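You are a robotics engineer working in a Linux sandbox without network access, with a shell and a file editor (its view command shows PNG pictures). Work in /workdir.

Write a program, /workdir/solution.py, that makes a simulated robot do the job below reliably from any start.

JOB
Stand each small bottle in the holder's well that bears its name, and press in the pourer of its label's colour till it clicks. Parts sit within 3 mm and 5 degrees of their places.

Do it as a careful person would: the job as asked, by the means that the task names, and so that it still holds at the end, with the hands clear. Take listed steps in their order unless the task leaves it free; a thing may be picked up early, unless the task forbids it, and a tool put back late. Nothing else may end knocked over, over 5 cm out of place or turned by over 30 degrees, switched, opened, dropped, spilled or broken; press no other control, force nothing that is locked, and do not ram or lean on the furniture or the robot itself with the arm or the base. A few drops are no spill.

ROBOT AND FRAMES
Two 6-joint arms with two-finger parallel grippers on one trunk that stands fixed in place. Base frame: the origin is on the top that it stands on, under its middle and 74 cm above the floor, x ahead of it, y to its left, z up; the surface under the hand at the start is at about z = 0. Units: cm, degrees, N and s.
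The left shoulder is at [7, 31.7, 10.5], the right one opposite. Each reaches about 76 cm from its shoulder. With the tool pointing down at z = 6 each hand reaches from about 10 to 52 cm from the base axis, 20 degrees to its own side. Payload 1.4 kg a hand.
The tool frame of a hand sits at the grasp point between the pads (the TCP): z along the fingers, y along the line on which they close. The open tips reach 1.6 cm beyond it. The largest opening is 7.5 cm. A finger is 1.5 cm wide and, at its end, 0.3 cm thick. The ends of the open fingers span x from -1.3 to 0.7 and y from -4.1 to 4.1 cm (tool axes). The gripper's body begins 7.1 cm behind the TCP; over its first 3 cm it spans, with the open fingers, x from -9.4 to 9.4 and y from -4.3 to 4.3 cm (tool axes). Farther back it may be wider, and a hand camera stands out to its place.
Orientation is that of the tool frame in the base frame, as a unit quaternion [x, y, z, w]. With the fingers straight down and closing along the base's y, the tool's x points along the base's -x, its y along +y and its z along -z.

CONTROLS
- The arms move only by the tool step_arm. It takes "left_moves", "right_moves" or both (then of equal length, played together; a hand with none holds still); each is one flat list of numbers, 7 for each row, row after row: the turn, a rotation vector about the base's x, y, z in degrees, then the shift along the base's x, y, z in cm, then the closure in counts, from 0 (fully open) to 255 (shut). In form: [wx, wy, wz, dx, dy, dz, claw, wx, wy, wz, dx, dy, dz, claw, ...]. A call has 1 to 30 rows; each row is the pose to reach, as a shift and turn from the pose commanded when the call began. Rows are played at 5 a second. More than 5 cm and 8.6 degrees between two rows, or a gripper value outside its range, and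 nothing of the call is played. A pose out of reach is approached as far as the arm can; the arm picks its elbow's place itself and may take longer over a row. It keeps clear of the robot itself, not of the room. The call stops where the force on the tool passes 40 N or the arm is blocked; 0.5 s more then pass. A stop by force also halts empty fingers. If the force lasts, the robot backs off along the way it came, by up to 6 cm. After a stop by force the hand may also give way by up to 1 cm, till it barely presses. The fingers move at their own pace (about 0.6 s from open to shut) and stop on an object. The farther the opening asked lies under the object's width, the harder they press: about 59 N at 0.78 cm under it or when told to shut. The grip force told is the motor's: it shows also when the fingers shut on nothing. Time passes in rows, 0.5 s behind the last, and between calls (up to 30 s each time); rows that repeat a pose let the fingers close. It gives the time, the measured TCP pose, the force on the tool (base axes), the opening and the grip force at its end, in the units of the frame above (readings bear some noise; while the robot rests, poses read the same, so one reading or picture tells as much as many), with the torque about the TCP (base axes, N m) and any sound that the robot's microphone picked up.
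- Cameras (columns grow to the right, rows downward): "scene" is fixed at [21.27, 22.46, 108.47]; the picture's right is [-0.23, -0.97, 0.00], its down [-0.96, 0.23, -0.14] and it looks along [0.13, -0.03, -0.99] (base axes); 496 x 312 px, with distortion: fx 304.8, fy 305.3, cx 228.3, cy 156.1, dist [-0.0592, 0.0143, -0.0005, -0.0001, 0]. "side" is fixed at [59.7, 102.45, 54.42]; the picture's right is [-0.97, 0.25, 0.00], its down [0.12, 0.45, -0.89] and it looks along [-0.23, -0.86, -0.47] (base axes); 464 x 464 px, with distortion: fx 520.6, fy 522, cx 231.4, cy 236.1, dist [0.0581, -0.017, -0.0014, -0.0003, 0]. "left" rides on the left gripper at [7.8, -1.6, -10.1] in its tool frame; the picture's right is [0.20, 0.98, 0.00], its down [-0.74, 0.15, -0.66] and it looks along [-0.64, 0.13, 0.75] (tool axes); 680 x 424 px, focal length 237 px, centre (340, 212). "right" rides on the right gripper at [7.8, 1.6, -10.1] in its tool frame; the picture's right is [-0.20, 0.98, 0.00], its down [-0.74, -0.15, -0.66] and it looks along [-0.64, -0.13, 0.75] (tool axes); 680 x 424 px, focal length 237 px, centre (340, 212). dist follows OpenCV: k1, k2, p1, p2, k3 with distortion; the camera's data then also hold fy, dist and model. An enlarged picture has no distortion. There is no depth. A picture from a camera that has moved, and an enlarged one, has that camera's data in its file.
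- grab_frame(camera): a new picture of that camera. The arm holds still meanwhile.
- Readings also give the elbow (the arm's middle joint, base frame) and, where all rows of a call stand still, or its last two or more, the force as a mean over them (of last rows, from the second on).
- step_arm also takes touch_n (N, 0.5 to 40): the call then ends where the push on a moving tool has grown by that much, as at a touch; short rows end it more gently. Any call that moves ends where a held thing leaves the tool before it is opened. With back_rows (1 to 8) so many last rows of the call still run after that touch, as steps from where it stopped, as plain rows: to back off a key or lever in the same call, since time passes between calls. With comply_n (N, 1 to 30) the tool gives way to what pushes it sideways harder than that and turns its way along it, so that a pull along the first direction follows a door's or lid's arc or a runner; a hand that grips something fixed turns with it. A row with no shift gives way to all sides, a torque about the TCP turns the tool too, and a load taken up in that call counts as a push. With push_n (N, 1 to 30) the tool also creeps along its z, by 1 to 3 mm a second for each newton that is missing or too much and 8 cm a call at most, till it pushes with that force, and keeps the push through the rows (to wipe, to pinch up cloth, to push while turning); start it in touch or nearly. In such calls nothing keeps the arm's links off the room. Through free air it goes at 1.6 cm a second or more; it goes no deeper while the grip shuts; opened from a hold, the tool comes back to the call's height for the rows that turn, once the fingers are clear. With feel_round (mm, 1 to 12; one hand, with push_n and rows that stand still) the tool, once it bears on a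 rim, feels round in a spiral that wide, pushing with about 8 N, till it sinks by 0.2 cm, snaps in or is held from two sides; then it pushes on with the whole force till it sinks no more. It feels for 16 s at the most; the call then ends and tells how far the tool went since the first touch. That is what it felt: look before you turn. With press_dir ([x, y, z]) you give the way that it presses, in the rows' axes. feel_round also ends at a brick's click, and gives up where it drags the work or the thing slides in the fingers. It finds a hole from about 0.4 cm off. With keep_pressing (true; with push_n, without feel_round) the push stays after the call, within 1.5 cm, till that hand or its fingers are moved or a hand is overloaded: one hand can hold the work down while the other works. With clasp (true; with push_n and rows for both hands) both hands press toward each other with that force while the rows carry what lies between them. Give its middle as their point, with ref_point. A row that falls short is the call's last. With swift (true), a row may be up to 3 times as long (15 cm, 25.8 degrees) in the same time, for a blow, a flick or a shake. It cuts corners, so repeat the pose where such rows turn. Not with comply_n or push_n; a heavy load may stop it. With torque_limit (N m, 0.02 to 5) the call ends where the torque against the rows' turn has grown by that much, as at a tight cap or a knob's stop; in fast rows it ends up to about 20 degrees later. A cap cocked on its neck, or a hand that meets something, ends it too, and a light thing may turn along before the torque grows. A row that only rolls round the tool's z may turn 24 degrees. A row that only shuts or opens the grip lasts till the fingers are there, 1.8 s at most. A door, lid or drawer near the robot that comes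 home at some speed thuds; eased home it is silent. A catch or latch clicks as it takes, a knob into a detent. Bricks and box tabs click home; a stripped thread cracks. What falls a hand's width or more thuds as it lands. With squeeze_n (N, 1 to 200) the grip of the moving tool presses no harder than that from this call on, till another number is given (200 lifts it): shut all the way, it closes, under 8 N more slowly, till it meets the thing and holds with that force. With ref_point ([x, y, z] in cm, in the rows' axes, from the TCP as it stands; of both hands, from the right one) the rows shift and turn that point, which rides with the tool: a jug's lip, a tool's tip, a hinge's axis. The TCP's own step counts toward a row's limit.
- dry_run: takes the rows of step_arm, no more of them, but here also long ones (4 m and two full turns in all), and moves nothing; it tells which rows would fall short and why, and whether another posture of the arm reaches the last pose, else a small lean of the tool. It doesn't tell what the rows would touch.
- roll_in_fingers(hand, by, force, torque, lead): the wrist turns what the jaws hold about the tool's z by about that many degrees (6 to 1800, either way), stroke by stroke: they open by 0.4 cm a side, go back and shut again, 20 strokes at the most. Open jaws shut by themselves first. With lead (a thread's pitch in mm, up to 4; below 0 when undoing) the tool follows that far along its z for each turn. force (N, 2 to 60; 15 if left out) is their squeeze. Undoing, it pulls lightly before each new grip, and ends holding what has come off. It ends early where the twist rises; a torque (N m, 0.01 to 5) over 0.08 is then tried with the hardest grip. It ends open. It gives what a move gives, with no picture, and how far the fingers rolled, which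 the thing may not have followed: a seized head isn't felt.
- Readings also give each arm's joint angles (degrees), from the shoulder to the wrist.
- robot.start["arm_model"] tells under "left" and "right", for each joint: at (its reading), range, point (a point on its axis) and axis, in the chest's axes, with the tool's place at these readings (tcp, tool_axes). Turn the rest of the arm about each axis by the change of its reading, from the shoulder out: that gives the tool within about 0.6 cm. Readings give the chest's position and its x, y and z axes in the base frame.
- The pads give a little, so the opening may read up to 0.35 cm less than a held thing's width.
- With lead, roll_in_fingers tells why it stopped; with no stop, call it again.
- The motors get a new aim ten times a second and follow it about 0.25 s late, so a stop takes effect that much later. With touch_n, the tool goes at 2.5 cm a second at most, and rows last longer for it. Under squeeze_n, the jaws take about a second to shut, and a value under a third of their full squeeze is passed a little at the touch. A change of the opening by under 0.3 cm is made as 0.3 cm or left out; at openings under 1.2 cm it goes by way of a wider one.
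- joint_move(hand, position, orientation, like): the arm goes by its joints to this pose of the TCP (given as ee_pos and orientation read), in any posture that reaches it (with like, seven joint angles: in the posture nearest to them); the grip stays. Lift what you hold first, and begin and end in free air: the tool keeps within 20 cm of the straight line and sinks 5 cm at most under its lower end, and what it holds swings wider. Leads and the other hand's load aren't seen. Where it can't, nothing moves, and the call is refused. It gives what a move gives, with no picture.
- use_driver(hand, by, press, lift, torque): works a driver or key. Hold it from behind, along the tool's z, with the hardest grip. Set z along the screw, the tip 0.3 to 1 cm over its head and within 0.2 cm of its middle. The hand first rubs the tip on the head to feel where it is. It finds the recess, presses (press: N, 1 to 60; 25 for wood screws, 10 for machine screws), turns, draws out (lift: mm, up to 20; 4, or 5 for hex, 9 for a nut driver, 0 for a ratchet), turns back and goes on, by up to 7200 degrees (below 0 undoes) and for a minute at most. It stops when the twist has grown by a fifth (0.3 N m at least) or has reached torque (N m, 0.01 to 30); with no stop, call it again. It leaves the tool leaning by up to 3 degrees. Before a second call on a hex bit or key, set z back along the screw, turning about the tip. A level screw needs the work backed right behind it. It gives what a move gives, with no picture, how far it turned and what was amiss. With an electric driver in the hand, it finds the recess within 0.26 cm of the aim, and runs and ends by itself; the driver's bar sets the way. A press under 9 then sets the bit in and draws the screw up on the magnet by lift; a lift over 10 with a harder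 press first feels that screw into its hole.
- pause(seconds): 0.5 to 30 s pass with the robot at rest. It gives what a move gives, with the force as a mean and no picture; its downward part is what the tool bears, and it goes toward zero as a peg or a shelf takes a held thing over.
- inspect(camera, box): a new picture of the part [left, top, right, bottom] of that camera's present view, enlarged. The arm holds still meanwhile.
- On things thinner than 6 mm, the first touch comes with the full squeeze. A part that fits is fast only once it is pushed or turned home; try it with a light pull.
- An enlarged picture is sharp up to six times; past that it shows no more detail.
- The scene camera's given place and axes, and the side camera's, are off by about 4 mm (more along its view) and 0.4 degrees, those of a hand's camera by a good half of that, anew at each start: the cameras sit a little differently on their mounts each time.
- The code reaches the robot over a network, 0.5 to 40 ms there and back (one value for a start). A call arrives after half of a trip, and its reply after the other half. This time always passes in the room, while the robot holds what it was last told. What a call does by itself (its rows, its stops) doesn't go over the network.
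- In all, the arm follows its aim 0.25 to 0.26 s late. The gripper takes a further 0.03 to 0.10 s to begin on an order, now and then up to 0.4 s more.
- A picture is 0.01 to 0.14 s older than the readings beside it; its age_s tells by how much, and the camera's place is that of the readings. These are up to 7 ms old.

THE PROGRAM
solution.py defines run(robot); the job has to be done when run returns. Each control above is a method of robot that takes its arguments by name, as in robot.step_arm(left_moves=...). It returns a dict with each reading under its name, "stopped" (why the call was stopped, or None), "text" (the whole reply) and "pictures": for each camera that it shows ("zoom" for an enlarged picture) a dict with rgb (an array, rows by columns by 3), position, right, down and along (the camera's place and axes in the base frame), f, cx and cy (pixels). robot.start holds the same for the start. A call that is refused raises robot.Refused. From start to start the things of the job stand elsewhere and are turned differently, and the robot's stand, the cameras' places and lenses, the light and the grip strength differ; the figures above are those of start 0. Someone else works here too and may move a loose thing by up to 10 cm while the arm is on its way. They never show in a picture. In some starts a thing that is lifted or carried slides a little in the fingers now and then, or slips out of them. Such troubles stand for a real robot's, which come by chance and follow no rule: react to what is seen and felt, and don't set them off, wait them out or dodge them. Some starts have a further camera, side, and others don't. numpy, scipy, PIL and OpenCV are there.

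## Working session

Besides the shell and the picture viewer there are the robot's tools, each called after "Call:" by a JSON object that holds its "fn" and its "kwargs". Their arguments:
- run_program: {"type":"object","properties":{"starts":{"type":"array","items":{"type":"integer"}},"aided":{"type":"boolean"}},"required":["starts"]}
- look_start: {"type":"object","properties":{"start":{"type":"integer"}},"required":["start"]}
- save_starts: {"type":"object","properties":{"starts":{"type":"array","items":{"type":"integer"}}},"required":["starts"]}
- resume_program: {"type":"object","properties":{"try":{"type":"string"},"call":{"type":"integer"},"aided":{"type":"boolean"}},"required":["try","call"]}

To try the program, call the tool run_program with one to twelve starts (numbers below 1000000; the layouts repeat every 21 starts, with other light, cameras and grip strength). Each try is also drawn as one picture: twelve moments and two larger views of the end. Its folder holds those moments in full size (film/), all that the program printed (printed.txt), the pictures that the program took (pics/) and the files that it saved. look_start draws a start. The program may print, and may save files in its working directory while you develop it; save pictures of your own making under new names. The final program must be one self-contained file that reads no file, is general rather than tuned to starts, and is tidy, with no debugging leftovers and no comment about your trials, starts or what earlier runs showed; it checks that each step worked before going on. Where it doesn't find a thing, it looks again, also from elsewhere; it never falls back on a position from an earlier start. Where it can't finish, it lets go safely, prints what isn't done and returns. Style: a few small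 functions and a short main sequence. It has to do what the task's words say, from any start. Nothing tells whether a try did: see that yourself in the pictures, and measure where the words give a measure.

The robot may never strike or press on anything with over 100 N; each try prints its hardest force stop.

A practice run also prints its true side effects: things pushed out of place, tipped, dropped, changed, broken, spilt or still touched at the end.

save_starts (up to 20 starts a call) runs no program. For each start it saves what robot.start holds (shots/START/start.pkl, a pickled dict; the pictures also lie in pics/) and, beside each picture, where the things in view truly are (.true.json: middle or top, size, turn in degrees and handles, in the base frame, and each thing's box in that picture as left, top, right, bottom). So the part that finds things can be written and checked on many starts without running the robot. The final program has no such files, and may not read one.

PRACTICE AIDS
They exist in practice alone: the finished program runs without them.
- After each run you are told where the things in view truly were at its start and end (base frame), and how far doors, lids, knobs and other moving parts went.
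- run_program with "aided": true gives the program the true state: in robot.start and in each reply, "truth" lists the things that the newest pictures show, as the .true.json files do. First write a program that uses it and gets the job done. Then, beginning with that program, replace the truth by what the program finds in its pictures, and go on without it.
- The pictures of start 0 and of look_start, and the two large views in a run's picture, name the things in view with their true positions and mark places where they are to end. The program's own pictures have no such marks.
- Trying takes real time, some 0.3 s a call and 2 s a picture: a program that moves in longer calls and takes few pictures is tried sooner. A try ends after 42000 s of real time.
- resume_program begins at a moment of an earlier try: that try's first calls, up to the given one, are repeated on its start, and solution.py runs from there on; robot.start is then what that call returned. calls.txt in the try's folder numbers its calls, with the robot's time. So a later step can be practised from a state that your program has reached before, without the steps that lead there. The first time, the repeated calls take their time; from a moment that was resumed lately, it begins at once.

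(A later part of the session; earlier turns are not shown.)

Call:
{"fn": "run_program", "kwargs": {"starts": [248,249,250,252,253,254,255,257]}}

```text
start 248: the program ran to its end; ended at 953 s after 643 calls; force stops 0; side effects: none; picture: runs/071_start248/film.png
truly, at the start (base frame, cm): spiced rum bottle middle [20.0, -1.3, 5.9], turned 82.0 degrees; peach syrup bottle middle [18.3, -35.2, 5.9], turned 109.0 degrees; basil syrup bottle middle [49.2, -16.6, 5.9], turned 60.0 degrees; cacao syrup bottle middle [57.2, -40.7, 5.9], turned 60.0 degrees; blue pourer middle [38.6, -47.7, 1.5], turned -151.0 degrees; orange pourer middle [39.6, -22.5, 5.0], turned -79.0 degrees; green pourer middle [34.7, -6.8, 1.5], turned 153.0 degrees; red pourer middle [33.1, -17.2, 5.0], turned 163.0 degrees; leaflet middle [63.2, -2.8, 13.3], turned -49.0 degrees; pourer block middle [27.6, -29.0, 1.4], turned -45.0 degrees
truly, at the end (base frame, cm): spiced rum bottle middle [27.3, -11.2, 6.9], turned 62.0 degrees; peach syrup bottle middle [33.4, -17.2, 6.9], turned 154.0 degrees; basil syrup bottle middle [39.4, -23.2, 6.9], turned 22.0 degrees; cacao syrup bottle middle [45.4, -29.2, 6.9], turned 59.0 degrees; blue pourer middle [27.4, -11.2, 14.8], turned 9.0 degrees; orange pourer middle [33.4, -17.2, 14.8], turned -13.0 degrees; green pourer middle [39.5, -23.2, 14.8], turned 36.0 degrees; red pourer middle [45.4, -29.2, 14.8], turned 3.0 degrees; pourer block middle [27.6, -29.0, 1.4], turned -45.0 degrees

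start 249: the program ran to its end; ended at 1098 s after 737 calls; force stops 0; side effects: none; picture: runs/071_start249/film.png
truly, at the start (base frame, cm): spiced rum bottle middle [72.9, 29.0, 5.9], turned -26.0 degrees; peach syrup bottle middle [45.9, 37.1, 5.9], turned -69.0 degrees; basil syrup bottle middle [24.4, -4.6, 5.9], turned -151.0 degrees; cacao syrup bottle middle [16.0, 2.0, 5.9], turned -17.0 degrees; blue pourer middle [48.1, 8.3, 1.5], turned -170.0 degrees; orange pourer middle [28.5, 37.0, 1.5], turned 160.0 degrees; green pourer middle [28.1, 15.6, 1.5], turned 109.0 degrees; red pourer middle [38.4, 0.7, 1.5], turned -177.0 degrees; pourer block middle [31.1, 25.5, 1.4], turned -135.0 degrees; leaflet middle [60.2, -2.4, 13.3], turned -134.0 degrees
truly, at the end (base frame, cm): spiced rum bottle middle [48.9, 25.7, 6.9], turned -24.0 degrees; peach syrup bottle middle [43.0, 19.6, 6.9], turned -45.0 degrees; basil syrup bottle middle [37.0, 13.6, 6.9], turned -54.0 degrees; cacao syrup bottle middle [30.9, 7.7, 6.9], turned -53.0 degrees; blue pourer middle [48.9, 25.7, 14.8], turned -26.0 degrees; orange pourer middle [43.0, 19.6, 14.8], turned 93.0 degrees; green pourer middle [37.0, 13.6, 14.8], turned -30.0 degrees; red pourer middle [31.0, 7.7, 14.8], turned -31.0 degrees; pourer block middle [31.1, 25.5, 1.4], turned -135.0 degrees
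Setback: the red pourer is not where it was.
Setback: the blue bottle or its place is not seen.

start 250: the program ran to its end; ended at 956 s after 705 calls; force stops 0; side effects: none; picture: runs/071_start250/film.png
truly, at the start (base frame, cm): spiced rum bottle middle [28.0, 12.0, 5.9], turned 135.0 degrees; peach syrup bottle middle [35.3, 3.8, 5.9], turned 42.0 degrees; basil syrup bottle middle [40.1, -4.6, 5.9], turned -82.0 degrees; cacao syrup bottle middle [70.0, -15.4, 5.9], turned 144.0 degrees; blue pourer middle [52.2, -54.4, 1.5], turned 24.0 degrees; orange pourer middle [39.4, -49.8, 1.5], turned -112.0 degrees; green pourer middle [21.7, 3.7, 1.5], turned 112.0 degrees; red pourer middle [16.8, -17.5, 1.5], turned -68.0 degrees; pourer block middle [31.1, -25.5, 1.4], turned -45.0 degrees; leaflet middle [53.4, 11.6, 13.3], turned -37.0 degrees
truly, at the end (base frame, cm): spiced rum bottle middle [30.9, -7.7, 6.9], turned 116.0 degrees; peach syrup bottle middle [36.9, -13.7, 6.9], turned 4.0 degrees; basil syrup bottle middle [42.9, -19.6, 6.9], turned -84.0 degrees; cacao syrup bottle middle [49.0, -25.6, 6.9], turned 166.0 degrees; blue pourer middle [30.9, -7.6, 14.8], turned 69.0 degrees; orange pourer middle [37.0, -13.6, 14.8], turned 28.0 degrees; green pourer middle [42.9, -19.6, 14.8], turned -2.0 degrees; red pourer middle [49.1, -25.6, 14.8], turned -3.0 degrees; pourer block middle [31.1, -25.5, 1.4], turned -45.0 degrees

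start 252: the program ran to its end; ended at 1092 s after 726 calls; force stops 0; side effects: none; picture: runs/071_start252/film.png
truly, at the start (base frame, cm): spiced rum bottle middle [64.8, 38.5, 5.9], turned -44.0 degrees; peach syrup bottle middle [23.2, 47.2, 5.9], turned 101.0 degrees; basil syrup bottle middle [15.1, -2.6, 5.9], turned 103.0 degrees; cacao syrup bottle middle [36.1, 12.8, 5.9], turned -69.0 degrees; blue pourer middle [47.0, 20.4, 1.5], turned 143.0 degrees; orange pourer middle [57.6, 44.7, 1.5], turned 96.0 degrees; green pourer middle [53.9, 42.4, 1.4], turned -153.0 degrees; red pourer middle [44.9, 26.0, 1.5], turned -15.0 degrees; pourer block middle [24.0, 32.5, 1.4], turned -135.0 degrees; leaflet middle [56.0, 5.7, 13.3], turned -138.0 degrees
truly, at the end (base frame, cm): spiced rum bottle middle [41.9, 32.7, 6.9], turned -42.0 degrees; peach syrup bottle middle [35.9, 26.8, 6.9], turned 61.0 degrees; basil syrup bottle middle [29.9, 20.7, 6.9], turned -151.0 degrees; cacao syrup bottle middle [23.8, 14.7, 6.9], turned -11.0 degrees; blue pourer middle [42.0, 32.7, 14.8], turned -4.0 degrees; orange pourer middle [35.9, 26.8, 14.8], turned 39.0 degrees; green pourer middle [29.9, 20.7, 14.8], turned -5.0 degrees; red pourer middle [23.8, 14.7, 14.8], turned -29.0 degrees; pourer block middle [24.0, 32.5, 1.4], turned -135.0 degrees; leaflet middle [56.0, 5.7, 13.3], turned -138.0 degrees
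Setback: the arm was stopped: stopped in row 7 (left hand): the held thing left the tool; the commanded pose is now the measured one.

start 253: the program ran to its end; ended at 871 s after 634 calls; force stops 0; side effects: none; picture: runs/071_start253/film.png
truly, at the start (base frame, cm): spiced rum bottle middle [26.5, 12.8, 5.9], turned 95.0 degrees; peach syrup bottle middle [12.1, 6.2, 5.9], turned -68.0 degrees; basil syrup bottle middle [51.5, -9.6, 5.9], turned 152.0 degrees; cacao syrup bottle middle [43.7, -48.4, 5.9], turned 134.0 degrees; blue pourer middle [42.3, -20.3, 5.0], turned 15.0 degrees; orange pourer middle [33.9, 0.8, 1.5], turned 157.0 degrees; green pourer middle [54.5, -47.6, 1.5], turned -156.0 degrees; red pourer middle [34.0, -45.0, 1.5], turned 95.0 degrees; pourer block middle [31.1, -25.5, 1.4], turned -45.0 degrees; leaflet middle [64.2, 0.0, 13.3], turned -43.0 degrees
truly, at the end (base frame, cm): spiced rum bottle middle [31.0, -7.6, 6.9], turned 74.0 degrees; peach syrup bottle middle [36.9, -13.7, 6.9], turned -158.0 degrees; basil syrup bottle middle [42.9, -19.6, 6.9], turned 105.0 degrees; cacao syrup bottle middle [48.9, -25.7, 6.9], turned 147.0 degrees; blue pourer middle [31.0, -7.6, 14.8], turned 77.0 degrees; orange pourer middle [36.9, -13.6, 14.8], turned 64.0 degrees; green pourer middle [43.0, -19.6, 14.8], turned 40.0 degrees; red pourer middle [49.0, -25.6, 14.8], turned 43.0 degrees; pourer block middle [31.1, -25.5, 1.4], turned -45.0 degrees

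start 254: the program crashed; ended at 258 s after 220 calls; force stops 0; side effects: sp peach is still touched; picture: runs/071_start254/film.png
truly, at the start (base frame, cm): spiced rum bottle middle [66.3, 28.5, 5.9], turned 54.0 degrees; peach syrup bottle middle [63.2, 41.3, 5.9], turned -58.0 degrees; basil syrup bottle middle [42.4, 5.1, 5.9], turned 121.0 degrees; cacao syrup bottle middle [26.9, 36.2, 5.9], turned 122.0 degrees; blue pourer middle [20.2, 21.8, 1.5], turned 86.0 degrees; orange pourer middle [38.4, 41.3, 1.5], turned -124.0 degrees; green pourer middle [23.7, 12.4, 1.5], turned 103.0 degrees; red pourer middle [29.7, -4.7, 1.5], turned -144.0 degrees; pourer block middle [31.1, 25.5, 1.4], turned -135.0 degrees; leaflet middle [63.2, 0.0, 13.3], turned -138.0 degrees
truly, at the end (base frame, cm): spiced rum bottle middle [48.9, 25.6, 6.9], turned 55.0 degrees; peach syrup bottle middle [63.3, 41.4, 10.3], turned -57.0 degrees; basil syrup bottle middle [42.4, 5.1, 5.9], turned 121.0 degrees; cacao syrup bottle middle [26.9, 36.2, 5.9], turned 122.0 degrees; blue pourer middle [20.2, 21.8, 1.5], turned 86.0 degrees; orange pourer middle [38.4, 41.3, 1.5], turned -124.0 degrees; green pourer middle [17.0, 15.8, 1.5], turned -91.0 degrees; red pourer middle [19.8, -5.5, 1.5], turned -76.0 degrees; pourer block middle [31.1, 25.5, 1.4], turned -135.0 degrees; leaflet middle [63.2, 0.0, 13.3], turned -138.0 degrees
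solution.py", line 1425, in stand
    take(bench, bottle, BOTTLE_GRIPS, spun(well))
    ~~~~^^^^^^^^^^^^^^^^^^^^^^^^^^^^^^^^^^^^^^^^^
  File "solution.py", line 1282, in take
    watch(bench, None, 1.0)
    ~~~~~^^^^^^^^^^^^^^^^^^
  File "solution.py", line 1313, in watch
    raise Setback(f"the {load} has slid in the fingers")
<run_path>.Setback: the orange bottle has slid in the fingers

During handling of the above exception, another exception occurred:

Traceback (most recent call last):
  File "solution.py", line 1571, in run
    work(bench)
    ~~~~^^^^^^^
  File "solution.py", line 1560, in work
    while bench.patience and advance(bench):
                             ~~~~~~~^^^^^^^
  File "solution.py", line 1539, in advance
    recover(bench, thing)
    ~~~~~~~^^^^^^^^^^^^^^
  File "solution.py", line 1522, in recover
    back_out(bench)
    ~~~~~~~~^^^^^^^
  File "solution.py", line 1504, in back_out
    return set_aside(bench, arm.load, lying and tilt(arm.held()) > 45)
  File "solution.py", line 1407, in set_aside
    place = bring(bench, np.concatenate([raised(places, drop) for drop in drops]), 3,
  File "solution.py", line 1294, in bring
    carry(arm, goal, bench.around())
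    ~~~~~^^^^^^^^^^^^^^^^^^^^^^^^^^^
  File "solution.py", line 484, in carry
    arm.follow(route(np.vstack([ends, nodes]), np.zeros(602), [0.65, 1, 2, 0.3],
    ~~~~~~~~~~^^^^^^^^^^^^^^^^^^^^^^^^^^^^^^^^^^^^^^^^^^^^^^^^^^^^^^^^^^^^^^^^^^
  File "solution.py", line 362, in follow
    aims += steps(aims[-1], q + lead - self.give(q))
            ~~~~~^^^^^^^^^^^^^^^^^^^^^^^^^^^^^^^^^^^
  File "solution.py", line 420, in steps
    return list(np.linspace(start, goal, int(np.abs(goal - start).max() / 2) + least + 1)[1:])
                                         ~~~^^^^^^^^^^^^^^^^^^^^^^^^^^^^^^^^
ValueError: cannot convert float NaN to integer

start 255: the program ran to its end; ended at 965 s after 689 calls; force stops 0; side effects: none; picture: runs/071_start255/film.png
truly, at the start (base frame, cm): spiced rum bottle middle [8.9, 11.7, 5.9], turned -47.0 degrees; peach syrup bottle middle [28.6, 13.6, 5.9], turned 59.0 degrees; basil syrup bottle middle [33.1, -31.5, 5.9], turned 52.0 degrees; cacao syrup bottle middle [41.0, -0.1, 5.9], turned -60.0 degrees; blue pourer middle [44.8, -12.8, 1.5], turned 3.0 degrees; orange pourer middle [14.6, -6.2, 1.5], turned 110.0 degrees; green pourer middle [47.3, -27.5, 1.5], turned -37.0 degrees; red pourer middle [16.0, -25.0, 1.5], turned 122.0 degrees; pourer block middle [21.7, -15.4, 1.4], turned -46.0 degrees; leaflet middle [56.7, 9.9, 13.3], turned -53.0 degrees
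truly, at the end (base frame, cm): spiced rum bottle middle [23.9, -0.5, 6.9], turned -106.0 degrees; peach syrup bottle middle [29.9, -6.6, 6.9], turned 114.0 degrees; basil syrup bottle middle [35.9, -12.6, 6.9], turned 56.0 degrees; cacao syrup bottle middle [41.9, -18.6, 6.9], turned -62.0 degrees; blue pourer middle [24.0, -0.5, 14.8], turned 49.0 degrees; orange pourer middle [29.9, -6.5, 14.8], turned 94.0 degrees; green pourer middle [36.0, -12.5, 14.8], turned 37.0 degrees; red pourer middle [41.9, -18.6, 14.8], turned 32.0 degrees; pourer block middle [21.7, -15.4, 1.4], turned -46.0 degrees

start 257: the program ran to its end; ended at 842 s after 612 calls; force stops 0; side effects: none; picture: runs/071_start257/film.png
truly, at the start (base frame, cm): spiced rum bottle middle [18.5, 5.9, 5.9], turned 84.0 degrees; peach syrup bottle middle [28.9, 9.9, 5.9], turned -102.0 degrees; basil syrup bottle middle [60.7, -45.5, 5.9], turned 44.0 degrees; cacao syrup bottle middle [52.5, -38.8, 5.9], turned -154.0 degrees; blue pourer middle [44.7, -9.8, 1.5], turned 174.0 degrees; orange pourer middle [54.1, -14.6, 1.5], turned -162.0 degrees; green pourer middle [32.7, -33.8, 1.5], turned -149.0 degrees; red pourer middle [37.7, 0.4, 1.5], turned -140.0 degrees; pourer block middle [31.1, -25.5, 1.4], turned -45.0 degrees; leaflet middle [64.4, -2.0, 13.3], turned -45.0 degrees
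truly, at the end (base frame, cm): spiced rum bottle middle [30.9, -7.6, 6.9], turned 52.0 degrees; peach syrup bottle middle [37.0, -13.6, 6.9], turned -175.0 degrees; basil syrup bottle middle [43.0, -19.6, 6.9], turned 99.0 degrees; cacao syrup bottle middle [49.0, -25.6, 6.9], turned -160.0 degrees; blue pourer middle [30.8, -7.6, 14.8], turned 162.0 degrees; orange pourer middle [37.0, -13.5, 14.8], turned 119.0 degrees; green pourer middle [43.0, -19.6, 14.8], turned 45.0 degrees; red pourer middle [49.1, -25.6, 14.8], turned 22.0 degrees; pourer block middle [31.1, -25.5, 1.4], turned -45.0 degrees
```

```bash
cd /workdir; cat runs/071_start254/printed.txt | head -60; tail -25 runs/071_start254/calls.txt | cut -c1-260; ls runs/071_start254/pics | tail -12; wc -l src/*.py
```

```text
Setback: the green pourer is not where it was.
Setback: the orange bottle has slid in the fingers.
Traceback (most recent call last):
  File "solution.py", line 1533, in advance
    step(bench, thing)
    ~~~~^^^^^^^^^^^^^^
  File "solution.py", line 1425, in stand
    take(bench, bottle, BOTTLE_GRIPS, spun(well))
    ~~~~^^^^^^^^^^^^^^^^^^^^^^^^^^^^^^^^^^^^^^^^^
  File "solution.py", line 1282, in take
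    watch(bench, None, 1.0)
    ~~~~~^^^^^^^^^^^^^^^^^^
  File "solution.py", line 1313, in watch
    raise Setback(f"the {load} has slid in the fingers")
<run_path>.Setback: the orange bottle has slid in the fingers

During handling of the above exception, another exception occurred:

Traceback (most recent call last):
  File "solution.py", line 1571, in run
    work(bench)
    ~~~~^^^^^^^
  File "solution.py", line 1560, in work
    while bench.patience and advance(bench):
                             ~~~~~~~^^^^^^^
  File "solution.py", line 1539, in advance
    recover(bench, thing)
    ~~~~~~~^^^^^^^^^^^^^^
  File "solution.py", line 1522, in recover
    back_out(bench)
    ~~~~~~~~^^^^^^^
  File "solution.py", line 1504, in back_out
    return set_aside(bench, arm.load, lying and tilt(arm.held()) > 45)
  File "solution.py", line 1407, in set_aside
    place = bring(bench, np.concatenate([raised(places, drop) for drop in drops]), 3,
  File "solution.py", line 1294, in bring
    carry(arm, goal, bench.around())
    ~~~~~^^^^^^^^^^^^^^^^^^^^^^^^^^^
  File "solution.py", line 484, in carry
    arm.follow(route(np.vstack([ends, nodes]), np.zeros(602), [0.65, 1, 2, 0.3],
    ~~~~~~~~~~^^^^^^^^^^^^^^^^^^^^^^^^^^^^^^^^^^^^^^^^^^^^^^^^^^^^^^^^^^^^^^^^^^
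  File "solution.py", line 362, in follow
    aims += steps(aims[-1], q + lead - self.give(q))
            ~~~~~^^^^^^^^^^^^^^^^^^^^^^^^^^^^^^^^^^^
  File "solution.py", line 420, in steps
    return list(np.linspace(start, goal, int(np.abs(goal - start).max() / 2) + least + 1)[1:])
                                         ~~~^^^^^^^^^^^^^^^^^^^^^^^^^^^^^^^^
ValueError: cannot convert float NaN to integer
196 241.5 s dry_run
197 241.7 s dry_run
198 241.7 s dry_run
199 241.9 s dry_run
200 242.0 s dry_run
201 242.0 s dry_run
202 242.1 s dry_run
203 242.1 s dry_run
204 242.2 s dry_run
205 242.7 s dry_run
206 242.7 s dry_run
207 243.1 s dry_run
208 244.9 s step_arm
209 247.7 s step_arm
210 247.8 s grab_frame
211 247.8 s inspect
212 249.5 s step_arm
213 251.7 s step_arm
214 251.7 s grab_frame
215 251.7 s inspect
216 254.1 s step_arm
217 255.9 s step_arm
218 258.2 s step_arm
219 258.3 s grab_frame
220 258.3 s inspect
234_left.json
234_left.png
235_zoom.json
235_zoom.png
238_left.json
238_left.png
239_zoom.json
239_zoom.png
244_left.json
244_left.png
245_zoom.json
245_zoom.png
   88 src/a_geometry.py
  108 src/b_things.py
  296 src/c_arm.py
  351 src/d_seeing.py
  128 src/e_looking.py
  121 src/f_bench.py
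  305 src/g_moves.py
  178 src/h_job.py
 1575 total
```

View /workdir/runs/071_start254/film.png

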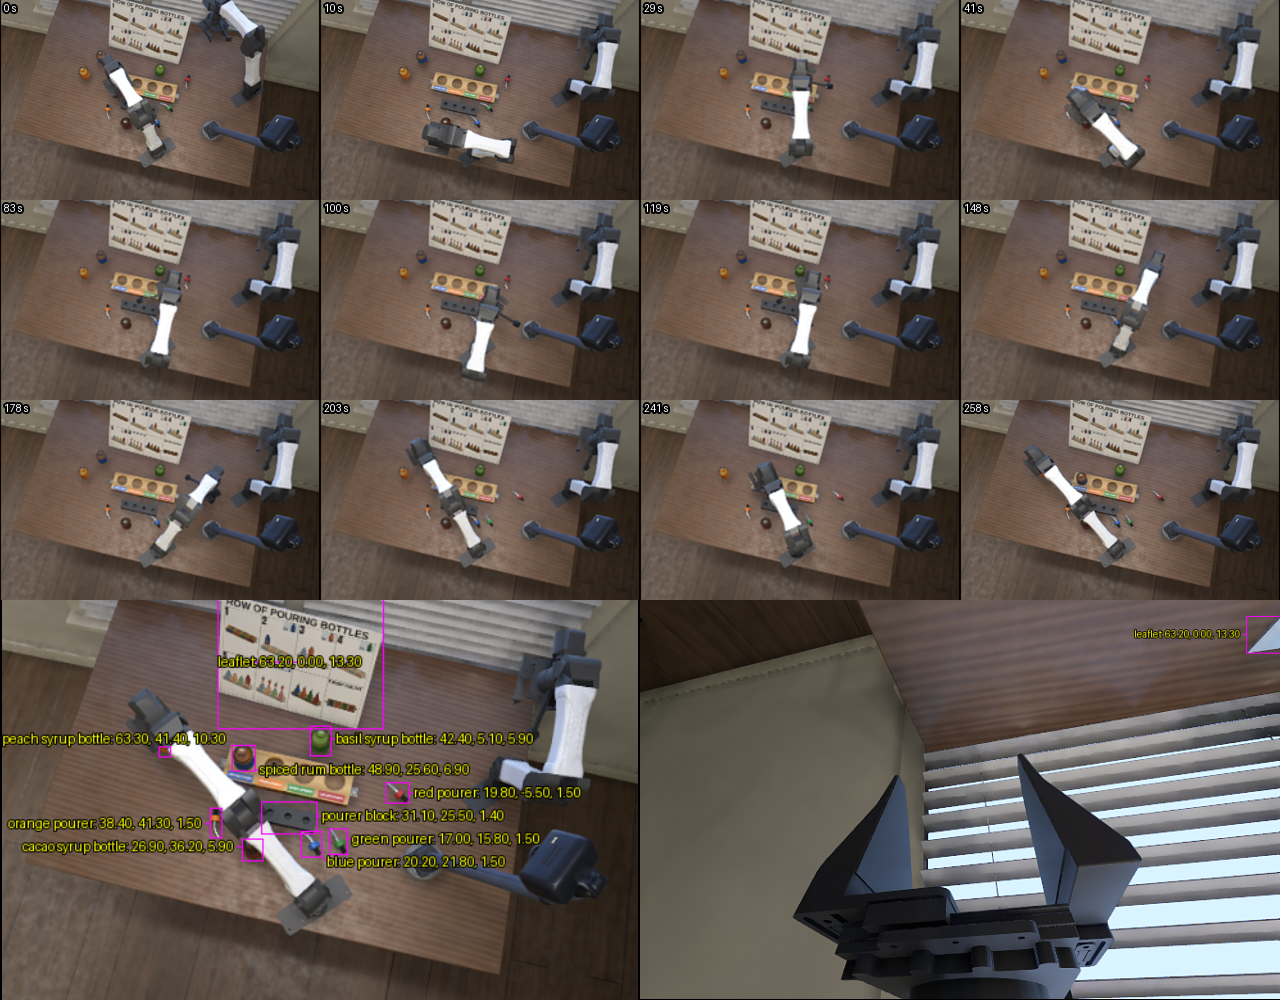

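```bash
cd /workdir; sed -n 1,560p solution.py
```

```text
"""Stand four bottles in their named wells and press a pourer of the same colour into each.

Lengths are in cm and angles in degrees. A pose is a 4 x 4 matrix in the base frame.
"""
import itertools
from collections import Counter, namedtuple
from contextlib import suppress
from dataclasses import dataclass

import cv2
import numpy as np
from numpy.linalg import inv, norm
from scipy.optimize import least_squares
from scipy.sparse.csgraph import dijkstra
from scipy.spatial.transform import Rotation

COLOURS = ("blue", "orange", "green", "red")  # in the leaflet's order
WELLS = (-12.75, -4.25, 4.25, 12.75)
HOLDER_TOP, WELL_FLOOR, WELL_RADIUS = 3.4, 1.0, 2.8
BLOCK_TOP = 2.8
MOUTH = 11.8  # above the bottle's foot
CORK, COLLAR = 2.0, 2.75  # the cork's length and the collar's middle, from the cork's end
UP = np.array([0.0, 0.0, 1.0])
RANDOM = np.random.default_rng(0)


class Setback(Exception):
    """A step did not work out; it can be tried anew after another look."""


class NoWay(Setback):
    """A step cannot be begun as things stand; nothing has been touched."""


# ---------------------------------------------------------------- geometry

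def pose(place=(0, 0, 0), turn=(0, 0, 0)):
    """A pose from a place and a rotation vector or matrix."""
    T = np.eye(4)
    T[:3, 3] = place
    T[:3, :3] = turn if np.ndim(turn) == 2 else cv2.Rodrigues(np.radians(np.array(turn, float)))[0]
    return T


def apply(T, points):
    return np.asarray(points) @ np.swapaxes(T[..., :3, :3], -1, -2) + (T[:3, 3] if T.ndim == 2 else T[:, None, :3, 3])


def nudged(T, change):
    """T, shifted by change[:3] and turned about its own origin by change[3:]."""
    return pose(T[:3, 3] + change[:3], change[3:]) @ pose(turn=T[:3, :3])


def gap(A, B):
    """The change that takes pose A to pose B."""
    return np.r_[B[:3, 3] - A[:3, 3], Rotation.from_matrix(B[:3, :3] @ A[:3, :3].T).as_rotvec(degrees=True)]


def raised(T, height):
    return pose(height * UP) @ T


def aligned(T, goal):
    """The pose with goal's place and axis that is turned least from T."""
    return pose(goal[:3, 3], Rotation.align_vectors([goal[:3, 2]], [T[:3, 2]])[0].as_matrix() @ T[:3, :3])


def unit(v):
    return v / (norm(v, axis=-1, keepdims=True) + 1e-9)


def tilt(T):
    return np.degrees(np.arccos(np.clip(T[2, 2], -1, 1)))


def ramp(x, low, high):
    return np.clip((x - low) / (high - low), 0, 1)


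def ring(radius, z, x=0.0, corners=32):
    a = (np.arange(corners) + 0.5) * 2 * np.pi / corners
    return np.c_[x + radius * np.cos(a), radius * np.sin(a), np.full(corners, z)]


def cuboid(xs, ys, zs):
    return np.array(list(itertools.product(xs, ys, zs)), float)


# ---------------------------------------------------------------- things

@dataclass(eq=False)
class Thing:
    kind: str
    pose: np.ndarray
    colour: object = None  # for the holder, the colours of its four name labels
    votes: object = 0  # for a pourer, what speaks for each turn of its spout, in steps of 10 degrees

    def __str__(self):
        return f"{self.colour} {self.kind}"

    def middle(self):
        return apply(self.pose, MIDDLES.get(self.kind, 0) * UP)


SEAT = pose((MOUTH - CORK) * UP)  # of a pourer, in its bottle's frame
LYING = {"pourer": pose((-COLLAR, 0, 1.5), (0, 90, 0)), "bottle": pose((-4.7, 0, 2.72), (0, 90, 0))}
TABLE = Thing("level", pose())
CROWD = Thing("level", pose(MOUTH * UP))  # above it, nothing is in the way that has yet to be found


# A convex part of one shade. Its form is "solid", "hole" (the shade is round it), or one that is given by two
# rings: "drum", or "band" if its ends are of another shade.
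Patch = namedtuple("Patch", "corners shade form roughness", defaults=("solid", 0))


def outlines(thing):
    """The patches that a thing shows."""
    c = thing.colour
    if thing.kind == "bottle":
        return [Patch(np.r_[ring(2.73, 2.5), ring(2.73, 6.85)], c, "band"),
                Patch(np.r_[ring(1.28, 9.52), ring(1.28, 10.8)], c, "drum")]
    if thing.kind == "pourer":
        return [Patch(np.r_[ring(1.48, 2.04), ring(1.48, 3.46)], c, "drum", 0.05),
                Patch(np.r_[ring(0.58, 0.0), ring(0.615, 0.25), ring(0.615, CORK)], "dark")]
    if thing.kind == "block":
        return [Patch(cuboid((-10, 10), (-2.5, 2.5), (0, BLOCK_TOP)), "slate")]
    if thing.kind == "fingers":
        return [Patch(FINGER * [1, side, 1], "slate") for side in (-1, 1)]
    if thing.kind == "leaflet":
        return [Patch(np.array([[x, y, z] for x in (-21, 21) for y, z in ((0, 0.3), (15.1, 26.5))]), "paper")]
    patches = []
    for x, label, ends in zip(WELLS, c, ((-17.5, -8.5), (-8.5, 0), (0, 8.5), (8.5, 17.5))):
        patches += [Patch(cuboid((x - 3.6, x + 3.6), (-5.7, -3.6), [HOLDER_TOP]), label),
                    Patch(cuboid(ends, (-6, 4), [HOLDER_TOP]), "wood"),
                    Patch(ring(WELL_RADIUS, HOLDER_TOP - 0.25, x), "wood", "hole")]
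    return patches


def fallen(thing):
    return thing.kind == "bottle" and tilt(thing.pose) > 45


def moved(thing, change):
    """A thing's pose after a shift and a turn about its middle."""
    middle = pose(MIDDLES.get(thing.kind, 0) * UP)
    return nudged(thing.pose @ middle, change) @ inv(middle)


MIDDLES = {"pourer": COLLAR, "bottle": 6}
FINGER = np.array([(0.6, 3.76, 1.5), (0.6, 4, 1.45), (0.65, 4.41, -1), (-0.8, 3.76, 1.2), (-4.15, 3.76, -3.5)])
FINGER_SHADOWS = [np.array([(x, y, z) for z, back, thick in ends for x in (back, 0.75) for y in (-0.06, thick)])
                  for ends in (((1.65, -0.8, 0.35), (-1, -2.7, 0.75)), ((-1, -2.7, 0.75), (-6.4, -7, 2.6)))]
SPOUT = np.c_[[0, 0, 0.08, 0.22, 0.38, 0.55, 0.85, 1.12, 1.36], np.zeros(9), np.linspace(4.1, 7.7, 9)]
SPOUT_RADII = np.linspace(0.42, 0.26, 9)[:, None]
RESTS = (  # a pourer's collar height and tilt: on the table, in a well, on the block or holder, in a bottle
    (1.5, 90), (1.7, 118), (1.65, 66), (2.65, 68), (3.65, 0), (4.6, 90), (13.6, 0), (15, 0))
BALLS = {  # x, y, z, radius: stand-ins for a carried thing
    "bottle": np.array([[0, 0, 6.5, 2.9], [0, 0, 3, 2.9], [0, 0, 10.7, 1.5]]
                       + [[*p, 0.8] for p in ring(2.0, 0.8, corners=8)]),
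    "pourer": np.array([[0, 0, 0.7, 0.75], [0, 0, COLLAR, 1.5], [0, 0, 4.7, 0.6], [0.5, 0, 6.3, 0.6],
                        [1.3, 0, 7.6, 0.5]])}


def solid(local, middle, half):
    """Distance of points from a box (three half sizes) or an upright cylinder (radius, half height)."""
    d = np.abs(local - middle)
    if len(half) == 2:
        d = np.stack([np.hypot(d[..., 0], d[..., 1]), d[..., 2]], -1)
    d = d - half
    return norm(np.maximum(d, 0), axis=-1) + np.minimum(d.max(-1), 0)


def distance(thing, points):
    """Distance of points from a thing's surface."""
    p = apply(inv(thing.pose), points)
    if thing.kind == "bottle":
        return np.min([solid(p, (0, 0, 4.2), (2.75, 4.2)), solid(p, (0, 0, 8.6), (2.0, 0.4)),
                       solid(p, (0, 0, 10), (1.3, 1.8))], axis=0)
    if thing.kind == "pourer":
        return np.min([solid(p, (0, 0, 1), (0.77, 1)), solid(p, (0, 0, COLLAR), (1.5, 0.75))]
                      + [norm(p - point, axis=-1) - 0.45 for point in SPOUT[::2]], axis=0)
    if thing.kind == "block":
        return solid(p, (0, 0, 1.4), (10, 2.5, 1.4))
    if thing.kind == "leaflet":
        return np.minimum(solid(apply(pose(turn=(30, 0, 0)), p), (0, 10, 15), (21.5, 10.3, 16)), 16 - p[..., 1])
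    if thing.kind == "level":
        return p[..., 2]
    if thing.kind == "pole":
        return np.minimum(solid(p, (0, 0, 5), (4.8, 5)), solid(p, (-1.5, 0, 50), (3.5, 50)))
    if thing.kind == "arm":
        return solid(p, (18, 0, 25), (28, 7, 25))
    off_well = np.hypot(np.abs(np.abs(p[..., 0]) - 8.5) - 4.25, p[..., 1])
    hollow = np.minimum(WELL_RADIUS - off_well, p[..., 2] - WELL_FLOOR)
    return np.maximum(solid(p, (0, -1, 0), (17.5, 5, HOLDER_TOP)), hollow)


# ---------------------------------------------------------------- the arm

# Joints: swivel, shoulder, elbow, wrist pitch, wrist yaw, roll. At zero the forearm is level and the tool
# points down. For each: its axis and its place in the link before it.
JOINTS = ((2, (0, 0, 0)), (1, (2, 0, 0)), (1, (0, 0, 26.4)), (1, (24.5, 0, 6)), (0, (0, 0, -7.4)), (2, (0, 0, 0)))
TOOL = pose((-4.4, 0, -16.63), (0, 180, 0))
LOWEST, HIGHEST = np.array([-146, -70, -68, -160, -86, -116]), np.array([146, 110, 75, -4, 86, 116])
SWEEP = np.array([0.6, 0.6, 0.5, 0.35, 0.3, 0.2])  # cm that the hand goes for each degree of a joint
SOFTNESS = 32.8 / np.array([80, 80, 80, 10, 10, 10])  # degrees of yield for each N cm of work per degree
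PROBES = np.r_[np.zeros((1, 6)), np.eye(6)]  # each joint turned by a degree
FULL_OPENING = 7.5


def link_poses(base, q):
    """Poses of the six links and the tool, for one set of joint angles or many."""
    q, T, poses = np.radians(q), base, []
    for (axis, place), angle in zip(JOINTS, q.T):
        step = np.tile(pose(place), q.shape[:-1] + (1, 1))
        i, j = (axis + 1) % 3, (axis + 2) % 3
        step[..., i, i] = step[..., j, j] = np.cos(angle)
        step[..., j, i], step[..., i, j] = np.sin(angle), -np.sin(angle)
        T = T @ step
        poses.append(T)
    return poses + [T @ TOOL]


def joint_angles(base, tool):
    """Joint angles for one tool pose or many; nan where it is too far."""
    W = inv(base) @ tool @ inv(TOOL)
    x, y, z = W[..., :3, 3].T
    swivel = np.arctan2(y, x)
    c, s = np.cos(swivel)[..., None], np.sin(swivel)[..., None]
    ahead, across = c * W[..., 0, :3] + s * W[..., 1, :3], c * W[..., 1, :3] - s * W[..., 0, :3]
    pitch = np.arctan2(ahead[..., 2], W[..., 2, 2])
    r, h = np.hypot(x, y) - 2 + 7.4 * np.sin(pitch), z + 7.4 * np.cos(pitch)
    upper, fore, span = 26.4, np.hypot(24.5, 6), np.hypot(r, h)
    with np.errstate(invalid="ignore"):
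        shoulder = np.arctan2(r, h) - np.arccos((upper ** 2 + span ** 2 - fore ** 2) / (2 * upper * span))
        elbow = np.arccos((span ** 2 - upper ** 2 - fore ** 2) / (2 * upper * fore)) - np.arctan2(24.5, 6)
    return np.degrees(np.stack([swivel, shoulder, elbow, pitch - shoulder - elbow,
                                -np.arcsin(np.clip(across[..., 2], -1, 1)),
                                np.arctan2(across[..., 0], across[..., 1])], -1))


def slack(q):
    """Degrees that are left to the nearest end of a joint's range."""
    return np.nan_to_num(np.minimum(q - LOWEST, HIGHEST - q).min(-1), nan=-99)


def hand_balls(opening, lens):
    """Balls (x, y, z, radius) that fill the hand, with more to spare the farther they are from the tips."""
    balls = [(x, side * (opening / 2 + r), z, r) for side in (-1, 1) for z, r, xs in (
        (1.45, 0.15, (-0.55, 0.55)), (0.3, 0.28, (-1.7, -0.6, 0.45)), (-1.2, 0.48, (-3, -1.4, 0.25)),
        (-3, 0.72, (-4.4, -2.2, 0)), (-5, 1.0, (-6.2, -3.2, -0.3)), (-6.4, 1.15, (-8.3, -5.7, -3, -0.4))) for x in xs]
    balls += [(*p, 1.5) for p in cuboid((-8, -5.5, -3, -0.5), (-3, 0, 3), [-8.4])]
    balls += [(-4.4, 0, z, 3.1) for z in (-11.5, -14.5, -17)]
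    balls += [(x, lens[1, 3] * x / 8, -11.3, r) for x, r in ((1.5, 0.8), (4, 0.8), (6.5, 0.8), (8.8, 1.6))]
    balls = np.array(balls)
    balls[:, 3] += 0.08 * (1.45 - balls[:, 2])
    return balls


LINK_BALLS = [np.array([(0, 0, -7, 5.5), (1, 0, 0, 5.5)]), np.array([(0, 0, z, 4.2) for z in (6, 11, 16, 21, 26)]),
              np.array([(x, 0, 6, 4.2) for x in (3, 8, 13, 18, 24)]), np.array([(4, 0, -3, 4.0), (6.8, 0, -7.4, 5.0)])]


class Arm:
    """One arm, with what is known of its errors. Its joint angles are those that the motors read."""

    def __init__(self, robot, hand):
        self.robot, self.hand, self.side = robot, hand, 1 if hand == "right" else -1
        start = robot.start
        self.base = pose(np.array(start["chest position"]) + [*start["arm_model"][hand]["point"][0][:2], 0])
        self.errors = np.zeros(15)  # of the joints' zeros, of the base's place and of the hand's pose
        self.drift = np.eye(4)  # what the last look has shown beyond these
        self.lag = np.outer([-1, 1], [0.25, 0.8, 0.8, 0.6, 0.65, 0.7])  # aim less reading, falling and rising
        self.claw, self.load, self.burden = 0, None, 0.0
        self.clicks = []  # where the hand was at each click
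        self.read(start)
        self.aim = self.q.copy()
        self.lens = inv(self.tool()) @ View(start["pictures"][hand]).pose

    def read(self, reply):
        a = reply[self.hand + "_joint angles"]
        q = np.array([self.side * a[0], a[1], a[3] - 90, a[4] - 90, self.side * (90 - a[5]), -self.side * a[6]])
        places = link_poses(self.base, q + PROBES)[-1][:, :3, 3]
        self.q = q + (reply[self.hand + "_ee_pos"] - places[0]) @ np.linalg.pinv(places[1:] - places[0])
        self.opening = reply[self.hand + "_opening"]
        self.force = np.array(reply.get(self.hand + "_mean force", reply[self.hand + "_contact_force"]))
        self.reply = reply
        if any(sound in str(reply.get("heard")) for sound in ("snap", "click")):
            self.clicks.append(self.tool()[:3, 3])

    def tool(self, q=None):
        """Where the tool truly is, or would be at the joint angles q."""
        e = self.errors
        q = self.q if q is None else q
        return link_poses(pose(e[6:9]) @ self.base, q + e[:6])[-1] @ pose(e[9:12], e[12:]) @ self.drift

    def solve(self, tool):
        e = self.errors
        return joint_angles(pose(e[6:9]) @ self.base, tool @ inv(pose(e[9:12], e[12:]) @ self.drift)) - e[:6]

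    def rooms(self, qs, things, opening, load=None):
        """For each set of joint angles: the room in the joints' ranges, round the hand, and to each thing."""
        fit = slack(qs) > -3
        rooms = np.full((len(qs), len(things) + 2), -9.0)
        if fit.any():
            links = link_poses(pose(self.errors[6:9]) @ self.base, qs[fit] + self.errors[:6])
            tool, balls = self.tool(qs[fit]), hand_balls(opening, self.lens)
            if load:
                balls = np.r_[balls, np.c_[apply(load.pose, BALLS[load.kind][:, :3]), BALLS[load.kind][:, 3]]]
            groups = [*zip(links, LINK_BALLS), (tool, balls)]
            points = np.hstack([apply(T, group[:, :3]) for T, group in groups])
            radii = np.concatenate([group[:, 3] for _, group in groups])
            own, hand = slice(0, 7), slice(-len(balls), None)
            apart = norm(points[:, hand, None] - points[:, None, own], axis=-1) - radii[own]
            rooms[fit] = np.transpose([slack(qs[fit]) + 2, (apart.min(2) - radii[hand]).min(1)]
                                      + [(distance(thing, points[:, 4:]) - radii[4:]).min(1) for thing in things])
        return rooms

    def clearance(self, qs, things, opening):
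        return self.rooms(qs, things, opening).min(1)

    def give(self, q):
        """How far each joint yields to what bears down on the tool."""
        heights = link_poses(self.base, q + PROBES)[-1][:, 2, 3]
        return self.burden * (heights[0] - heights[1:]) * SOFTNESS

    def play(self, aims):
        """Send one row for each set of joint angles."""
        for first in range(0, len(aims), 30):
            batch = np.array(aims[first:first + 30])
            origin = link_poses(self.base, self.aim)[-1]
            rows = [[*g[3:], *g[:3], self.claw] for g in (gap(origin, T) for T in link_poses(self.base, batch)[-1])]
            try:
                self.read(self.robot.step_arm(**{self.hand + "_moves": np.ravel(rows).tolist()}))
            except self.robot.Refused as refusal:
                raise Setback(f"a move was refused: {refusal}") from None
            self.aim = batch[-1]
            if self.reply["stopped"]:
                self.aim = self.q.copy()
                raise Setback(f"the arm was stopped: {self.reply['stopped']}")
            if "out of reach" in self.reply["text"]:
                self.aim = self.q.copy()
                with suppress(self.robot.Refused):  # the rows that follow start from a pose that must be known
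                    self.read(self.robot.joint_move(hand=self.hand, position=self.reply[self.hand + "_ee_pos"],
                                                    orientation=self.reply[self.hand + "_orientation"]))
                raise Setback("a move fell short")

    def admits(self, tool):
        """Whether the robot's own guard lets the hand come this near its body, with a little to spare."""
        inward = (self.base - tool)[:3, 3] * [1, 1, 0]
        if norm(inward) > 26 and norm(tool[:2, 3]) > 22:
            return True
        change = gap(*link_poses(self.base, np.array([self.aim, self.solve(pose(0.6 * unit(inward)) @ tool)]))[-1])
        row = [*change[3:], *change[:3], self.claw]
        return "no clear posture" not in self.robot.dry_run(**{self.hand + "_moves": row})["text"]

    def follow(self, path, speed):
        """Go through the joint angles of a path at up to speed cm a row, leading each joint by its friction."""
        path = np.vstack([self.q, path])
        lead, aims = np.clip(self.aim - self.q + self.give(self.q), *self.lag), [self.aim]
        for before, q in zip(path, path[1:]):
            lead = np.where(q - before > 0.01, self.lag[1], np.where(q - before < -0.01, self.lag[0], lead))
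            aims += steps(aims[-1], q + lead - self.give(q))
        aims = np.clip(aims, LOWEST - 2, HIGHEST + 2)
        tools = link_poses(self.base, aims)[-1]
        lengths = [max(norm(g[:3]) / speed, norm(g[3:]) / (2 * speed), 1e-6) for g in map(gap, tools, tools[1:])]
        done = np.r_[0, np.cumsum(lengths)]
        pace = np.minimum(1, 0.4 * np.minimum(np.arange(1, done[-1] + 3), np.arange(1, done[-1] + 3)[::-1]))
        marks = np.cumsum(pace) * done[-1] / pace.sum()
        self.play(list(np.array([np.interp(marks, done, joint) for joint in aims.T]).T) + [aims[-1]])
        self.learn(path[-1] - path[max(len(path) - 4, 0)], 0.6)

    def learn(self, change, rate):
        """Note how far the joints that have just made a change trail their aims."""
        way = (change > 0).astype(int)
        trail = np.clip(self.aim - self.q + self.give(self.q), -2, 2)
        news = rate * (np.abs(change) > 0.05) * (trail - self.lag[way, range(6)])
        self.lag += np.where(way == [[0], [1]], news, -0.5 * news)

    def held(self, q=None):
        """The pose of the load, or of the tool if there is none."""
        return self.tool(q) @ self.load.pose if self.load else self.tool(q)

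    def settle(self, goal, within=0.1, tries=6, learning=0.6):
        """Bring the load or the tool to a pose close by. Each joint that moves adds scatter, so few are used."""
        choices = np.array(list(itertools.product((0, 1), repeat=6)))[:, None]
        for _ in range(tries):
            misses = np.array([gap(T, goal) for T in self.held(self.q + PROBES)]) * [1, 1, 0.6, 0.05, 0.05, 0.02]
            slopes = (misses[0] - misses[1:]).T * choices
            changes = np.linalg.pinv(slopes, 0.003) @ misses[0]
            left = misses[0] - (slopes @ changes[..., None])[..., 0]
            best = ((left ** 2).sum(1) + 0.025 * (slopes ** 2).sum((1, 2)) + 2e-4 * (changes ** 2).sum(1)).argmin()
            if norm(misses[0]) < within or not best:
                break
            change = changes[best]
            aim = self.q + change + np.where(change < 0, *self.lag) - self.give(self.q)
            aim = np.where(choices[best, 0], aim, self.aim)
            self.play(steps(self.aim, aim, 6) + [aim])
            self.learn(change, learning)

    def glide(self, tool, speed=1.5):
        """Move the tool along a straight line, as far as the arm reaches."""
        path = self.solve(line(self.tool(), tool))[1:]
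        within = np.logical_and.accumulate(slack(path) > -3)
        if within.any():
            self.follow(path[within], speed)

    def bear(self, q, force):
        """Stay at the joint angles q and press straight down with a force."""
        self.burden = -force
        aim = q + self.lag.mean(0) - self.give(q)
        self.play(steps(self.aim, aim) + [aim] * 2)

    def grip(self, opening):
        self.claw = round(255 * (1 - opening / FULL_OPENING))
        self.play([self.aim] * 5)


def steps(start, goal, least=1):
    """Joint angles up to 2 degrees apart that lead to goal."""
    return list(np.linspace(start, goal, int(np.abs(goal - start).max() / 2) + least + 1)[1:])


def line(A, B):
    """Poses about 1 cm apart from A to B."""
    change = gap(A, B)
    count = int(max(norm(change[:3]), norm(change[3:]) / 4)) + 2
    return np.array([nudged(A, share * change) for share in np.linspace(0, 1, count)])


def route(nodes, tolls, scale, joints_of, rooms_of):
    """The cheapest free path from the first node to the second, by way of the others, as joint angles."""
    rooms = rooms_of(joints_of(nodes))
    keep = (rooms.min(1) > 2) | (np.arange(len(nodes)) < 2)
    nodes, tolls, rooms = nodes[keep], tolls[keep], np.minimum(rooms[keep] - 0.3, 1.5)
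    lengths = norm((nodes[:, None] - nodes) * scale, axis=-1) + 3
    cost, paths = lengths * (1 + tolls[:, None] + tolls), {}
    while True:
        before = dijkstra(cost, indices=0, return_predecessors=True)[1]
        if before[1] < 0 or len(paths) > 2000:
            raise Setback("no free way was found")
        stops = [1]
        while stops[0]:
            stops.insert(0, before[stops[0]])
        legs = list(zip(stops, stops[1:]))
        for a, b in legs:
            if (a, b) not in paths:
                gone = np.linspace(0, lengths[a, b], int(lengths[a, b] / 1.5) + 2)[:, None]
                qs = paths[a, b] = joints_of(nodes[a] + gone / gone[-1] * (nodes[b] - nodes[a]))
                needed = np.minimum(1.5, np.minimum(rooms[a] + gone / 8, rooms[b] + gone[::-1] / 8))
                if (rooms_of(qs) < needed).any() or np.abs(np.diff(qs, axis=0)).max() > 30:
                    cost[a, b] = cost[b, a] = 0
                    cost[[a, b]] *= 1.1  # other ways by these two are likely to be barred as well
        if all(cost[leg] for leg in legs):
            return np.vstack([paths[leg][1:] for leg in legs])


def travel(arm, goal, things):
    """Go to the joint angles goal: with an empty hand rather over things, with a load low and more slowly."""
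    nodes = arm.q + np.clip(RANDOM.uniform(-0.3, 1.3, (500, 1)), 0, 1) * (goal - arm.q)
    nodes += RANDOM.normal([0, -32, -8, -36, 0, 0], [16, 24, 24, 32, 26, 26], (500, 6)) * RANDOM.random((500, 1))
    nodes = np.vstack([arm.q, goal, nodes])
    tolls = ramp(arm.tool(nodes)[:, 2, 3], *((8, 40) if arm.load else (16, 8)))
    path = route(nodes, tolls, SWEEP, lambda qs: qs, lambda qs: arm.rooms(qs, things, arm.opening, arm.load))
    arm.follow(path, 2.5 if arm.load else 3.5)
    arm.drift = np.eye(4)


def carry(arm, goal, things):
    """Take an upright bottle to the tool pose goal, without tipping it and as low as the way allows."""
    def polar(tool):
        foot = (tool @ arm.load.pose)[:3, 3]
        heading = heading_of(arm, foot)
        swing = (np.degrees(np.arctan2(-tool[0, 1], tool[1, 1])) - heading + 180) % 360 - 180
        return np.array([heading, norm((foot - arm.base[:3, 3])[:2]), foot[2], swing])

    def frame(node):
        return pose([*arm.base[:2, 3], 0], node[0] * UP) @ pose((node[1], 0, node[2]), node[3] * UP)

    ends = np.array([polar(arm.tool()), polar(goal)])
    held = inv(frame(ends[1])) @ goal
    nodes = ends[0] + RANDOM.random((600, 1)) * (ends[1] - ends[0]) + RANDOM.normal(0, [15, 11, 0, 15], (600, 4))
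    nodes[:, 2] = 3.5 + 16 * RANDOM.random(600) ** 2
    sagged = Thing("bottle", arm.load.pose @ pose(-1.5 * UP))  # leaves room for it to slide in the fingers
    arm.follow(route(np.vstack([ends, nodes]), np.zeros(602), [0.65, 1, 2, 0.3],
                     lambda nodes: arm.solve(np.array([frame(node) for node in nodes]) @ held),
                     lambda qs: arm.rooms(qs, things, arm.opening, sagged)), 2.5)
    arm.drift = np.eye(4)


def heading_of(arm, point):
    x, y = (point - arm.base[:3, 3])[:2]
    return np.degrees(np.arctan2(y, x))
# ---------------------------------------------------------------- seeing

HUES = {  # hue, its tolerance, and the saturations between which the shade comes in
    "blue": (221, 25, 0.2, 0.4), "green": (115, 38, 0.15, 0.35), "red": (358, 9, 0.35, 0.55),
    "orange": (23, 7, 0.42, 0.68), "wood": (37, 11, 0.15, 0.3)}
GRAZING = np.sin(np.radians(22))  # a face that is seen at less than this mirrors the room
STANDING, FLAT, PROPPED = 0.5, 0.4, 0.2  # weights for the ways in which a bottle can rest


def likeness(rgb, shade):
    """How well each pixel shows a shade, from 0 to 1."""
    (red, green, blue), (h, s, v) = cv2.split(rgb), cv2.split(cv2.cvtColor(rgb, cv2.COLOR_RGB2HSV))
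    if shade == "dark":
        return ramp(v, 0.55, 0.15) * ramp(s * v, 0.12, 0.05)
    if shade == "warm":
        return 2 * np.minimum(red, green) - blue
    if shade == "slate":
        return ramp((red - blue) / (red + blue + 0.15), 0.14, 0.02) * ramp(v, 0.65, 0.42) * ramp(s * v, 0.2, 0.12)
    if shade == "paper":
        return ramp(v, 0.4, 0.75) * ramp(s, 0.4, 0.25)
    hue, width, pale, full = HUES[shade]
    like = ramp(np.abs((h - hue + 180) % 360 - 180), width + 7, width) * ramp(s, pale, full) * ramp(v, 0.04, 0.1)
    return like * np.minimum(1.6 * v, 1 + v / 2) if shade == "wood" else like


class View:
    """A picture with its camera."""

    def __init__(self, picture):
        self.rgb = picture["rgb"]
        self.size = np.array(self.rgb.shape[1::-1])
        axes = np.array([picture["right"], picture["down"], picture["along"]]).T
        self.pose = pose(picture["position"], Rotation.from_matrix(axes).as_matrix())
        self.f = np.array([picture["f"], picture.get("fy", picture["f"])])
        self.centre = np.array([picture["cx"], picture["cy"]]) - 0.5
        self.bend = picture.get("dist", (0, 0))
        self.blurred, self.clear = {}, np.ones(self.rgb.shape[:2], np.uint8)

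    def pixels(self, local):
        """Pixels of points that are given in the camera's frame."""
        xy = local[..., :2] / np.maximum(local[..., 2:], 0.01)
        r2 = np.minimum((xy ** 2).sum(-1, keepdims=True), 2)
        return self.centre + self.f * xy * (1 + self.bend[0] * r2 + self.bend[1] * r2 ** 2)

    def project(self, points):
        return self.pixels(apply(inv(self.pose), points))

    def cover(self, corners):
        """Leave out what a convex part hides."""
        cv2.fillConvexPoly(self.clear, cv2.convexHull(np.int32(self.project(corners))), 0)

    def holds(self, uv, margin=0):
        within = np.clip(uv, margin, self.size - 1 - margin)
        return (within == uv).all(-1) & (self.clear[np.int32(within[..., 1]), np.int32(within[..., 0])] > 0)

    def sample(self, uv, blur):
        if blur not in self.blurred:
            self.blurred[blur] = np.uint16(256 * cv2.GaussianBlur(np.float32(self.rgb), (0, 0), blur))
        return cv2.remap(self.blurred[blur], uv.astype(np.float32), None, cv2.INTER_LINEAR,
                         borderMode=cv2.BORDER_REPLICATE) / np.float32(256 * 255)

    def tint(self, points, shade):
        uv = self.project(points)
        return likeness(self.sample(uv, 1.0), shade) * self.holds(uv)


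def borders(corners, uv, form):
    """The two ends of each piece of a patch's outline, and a pixel on its inner side."""
```

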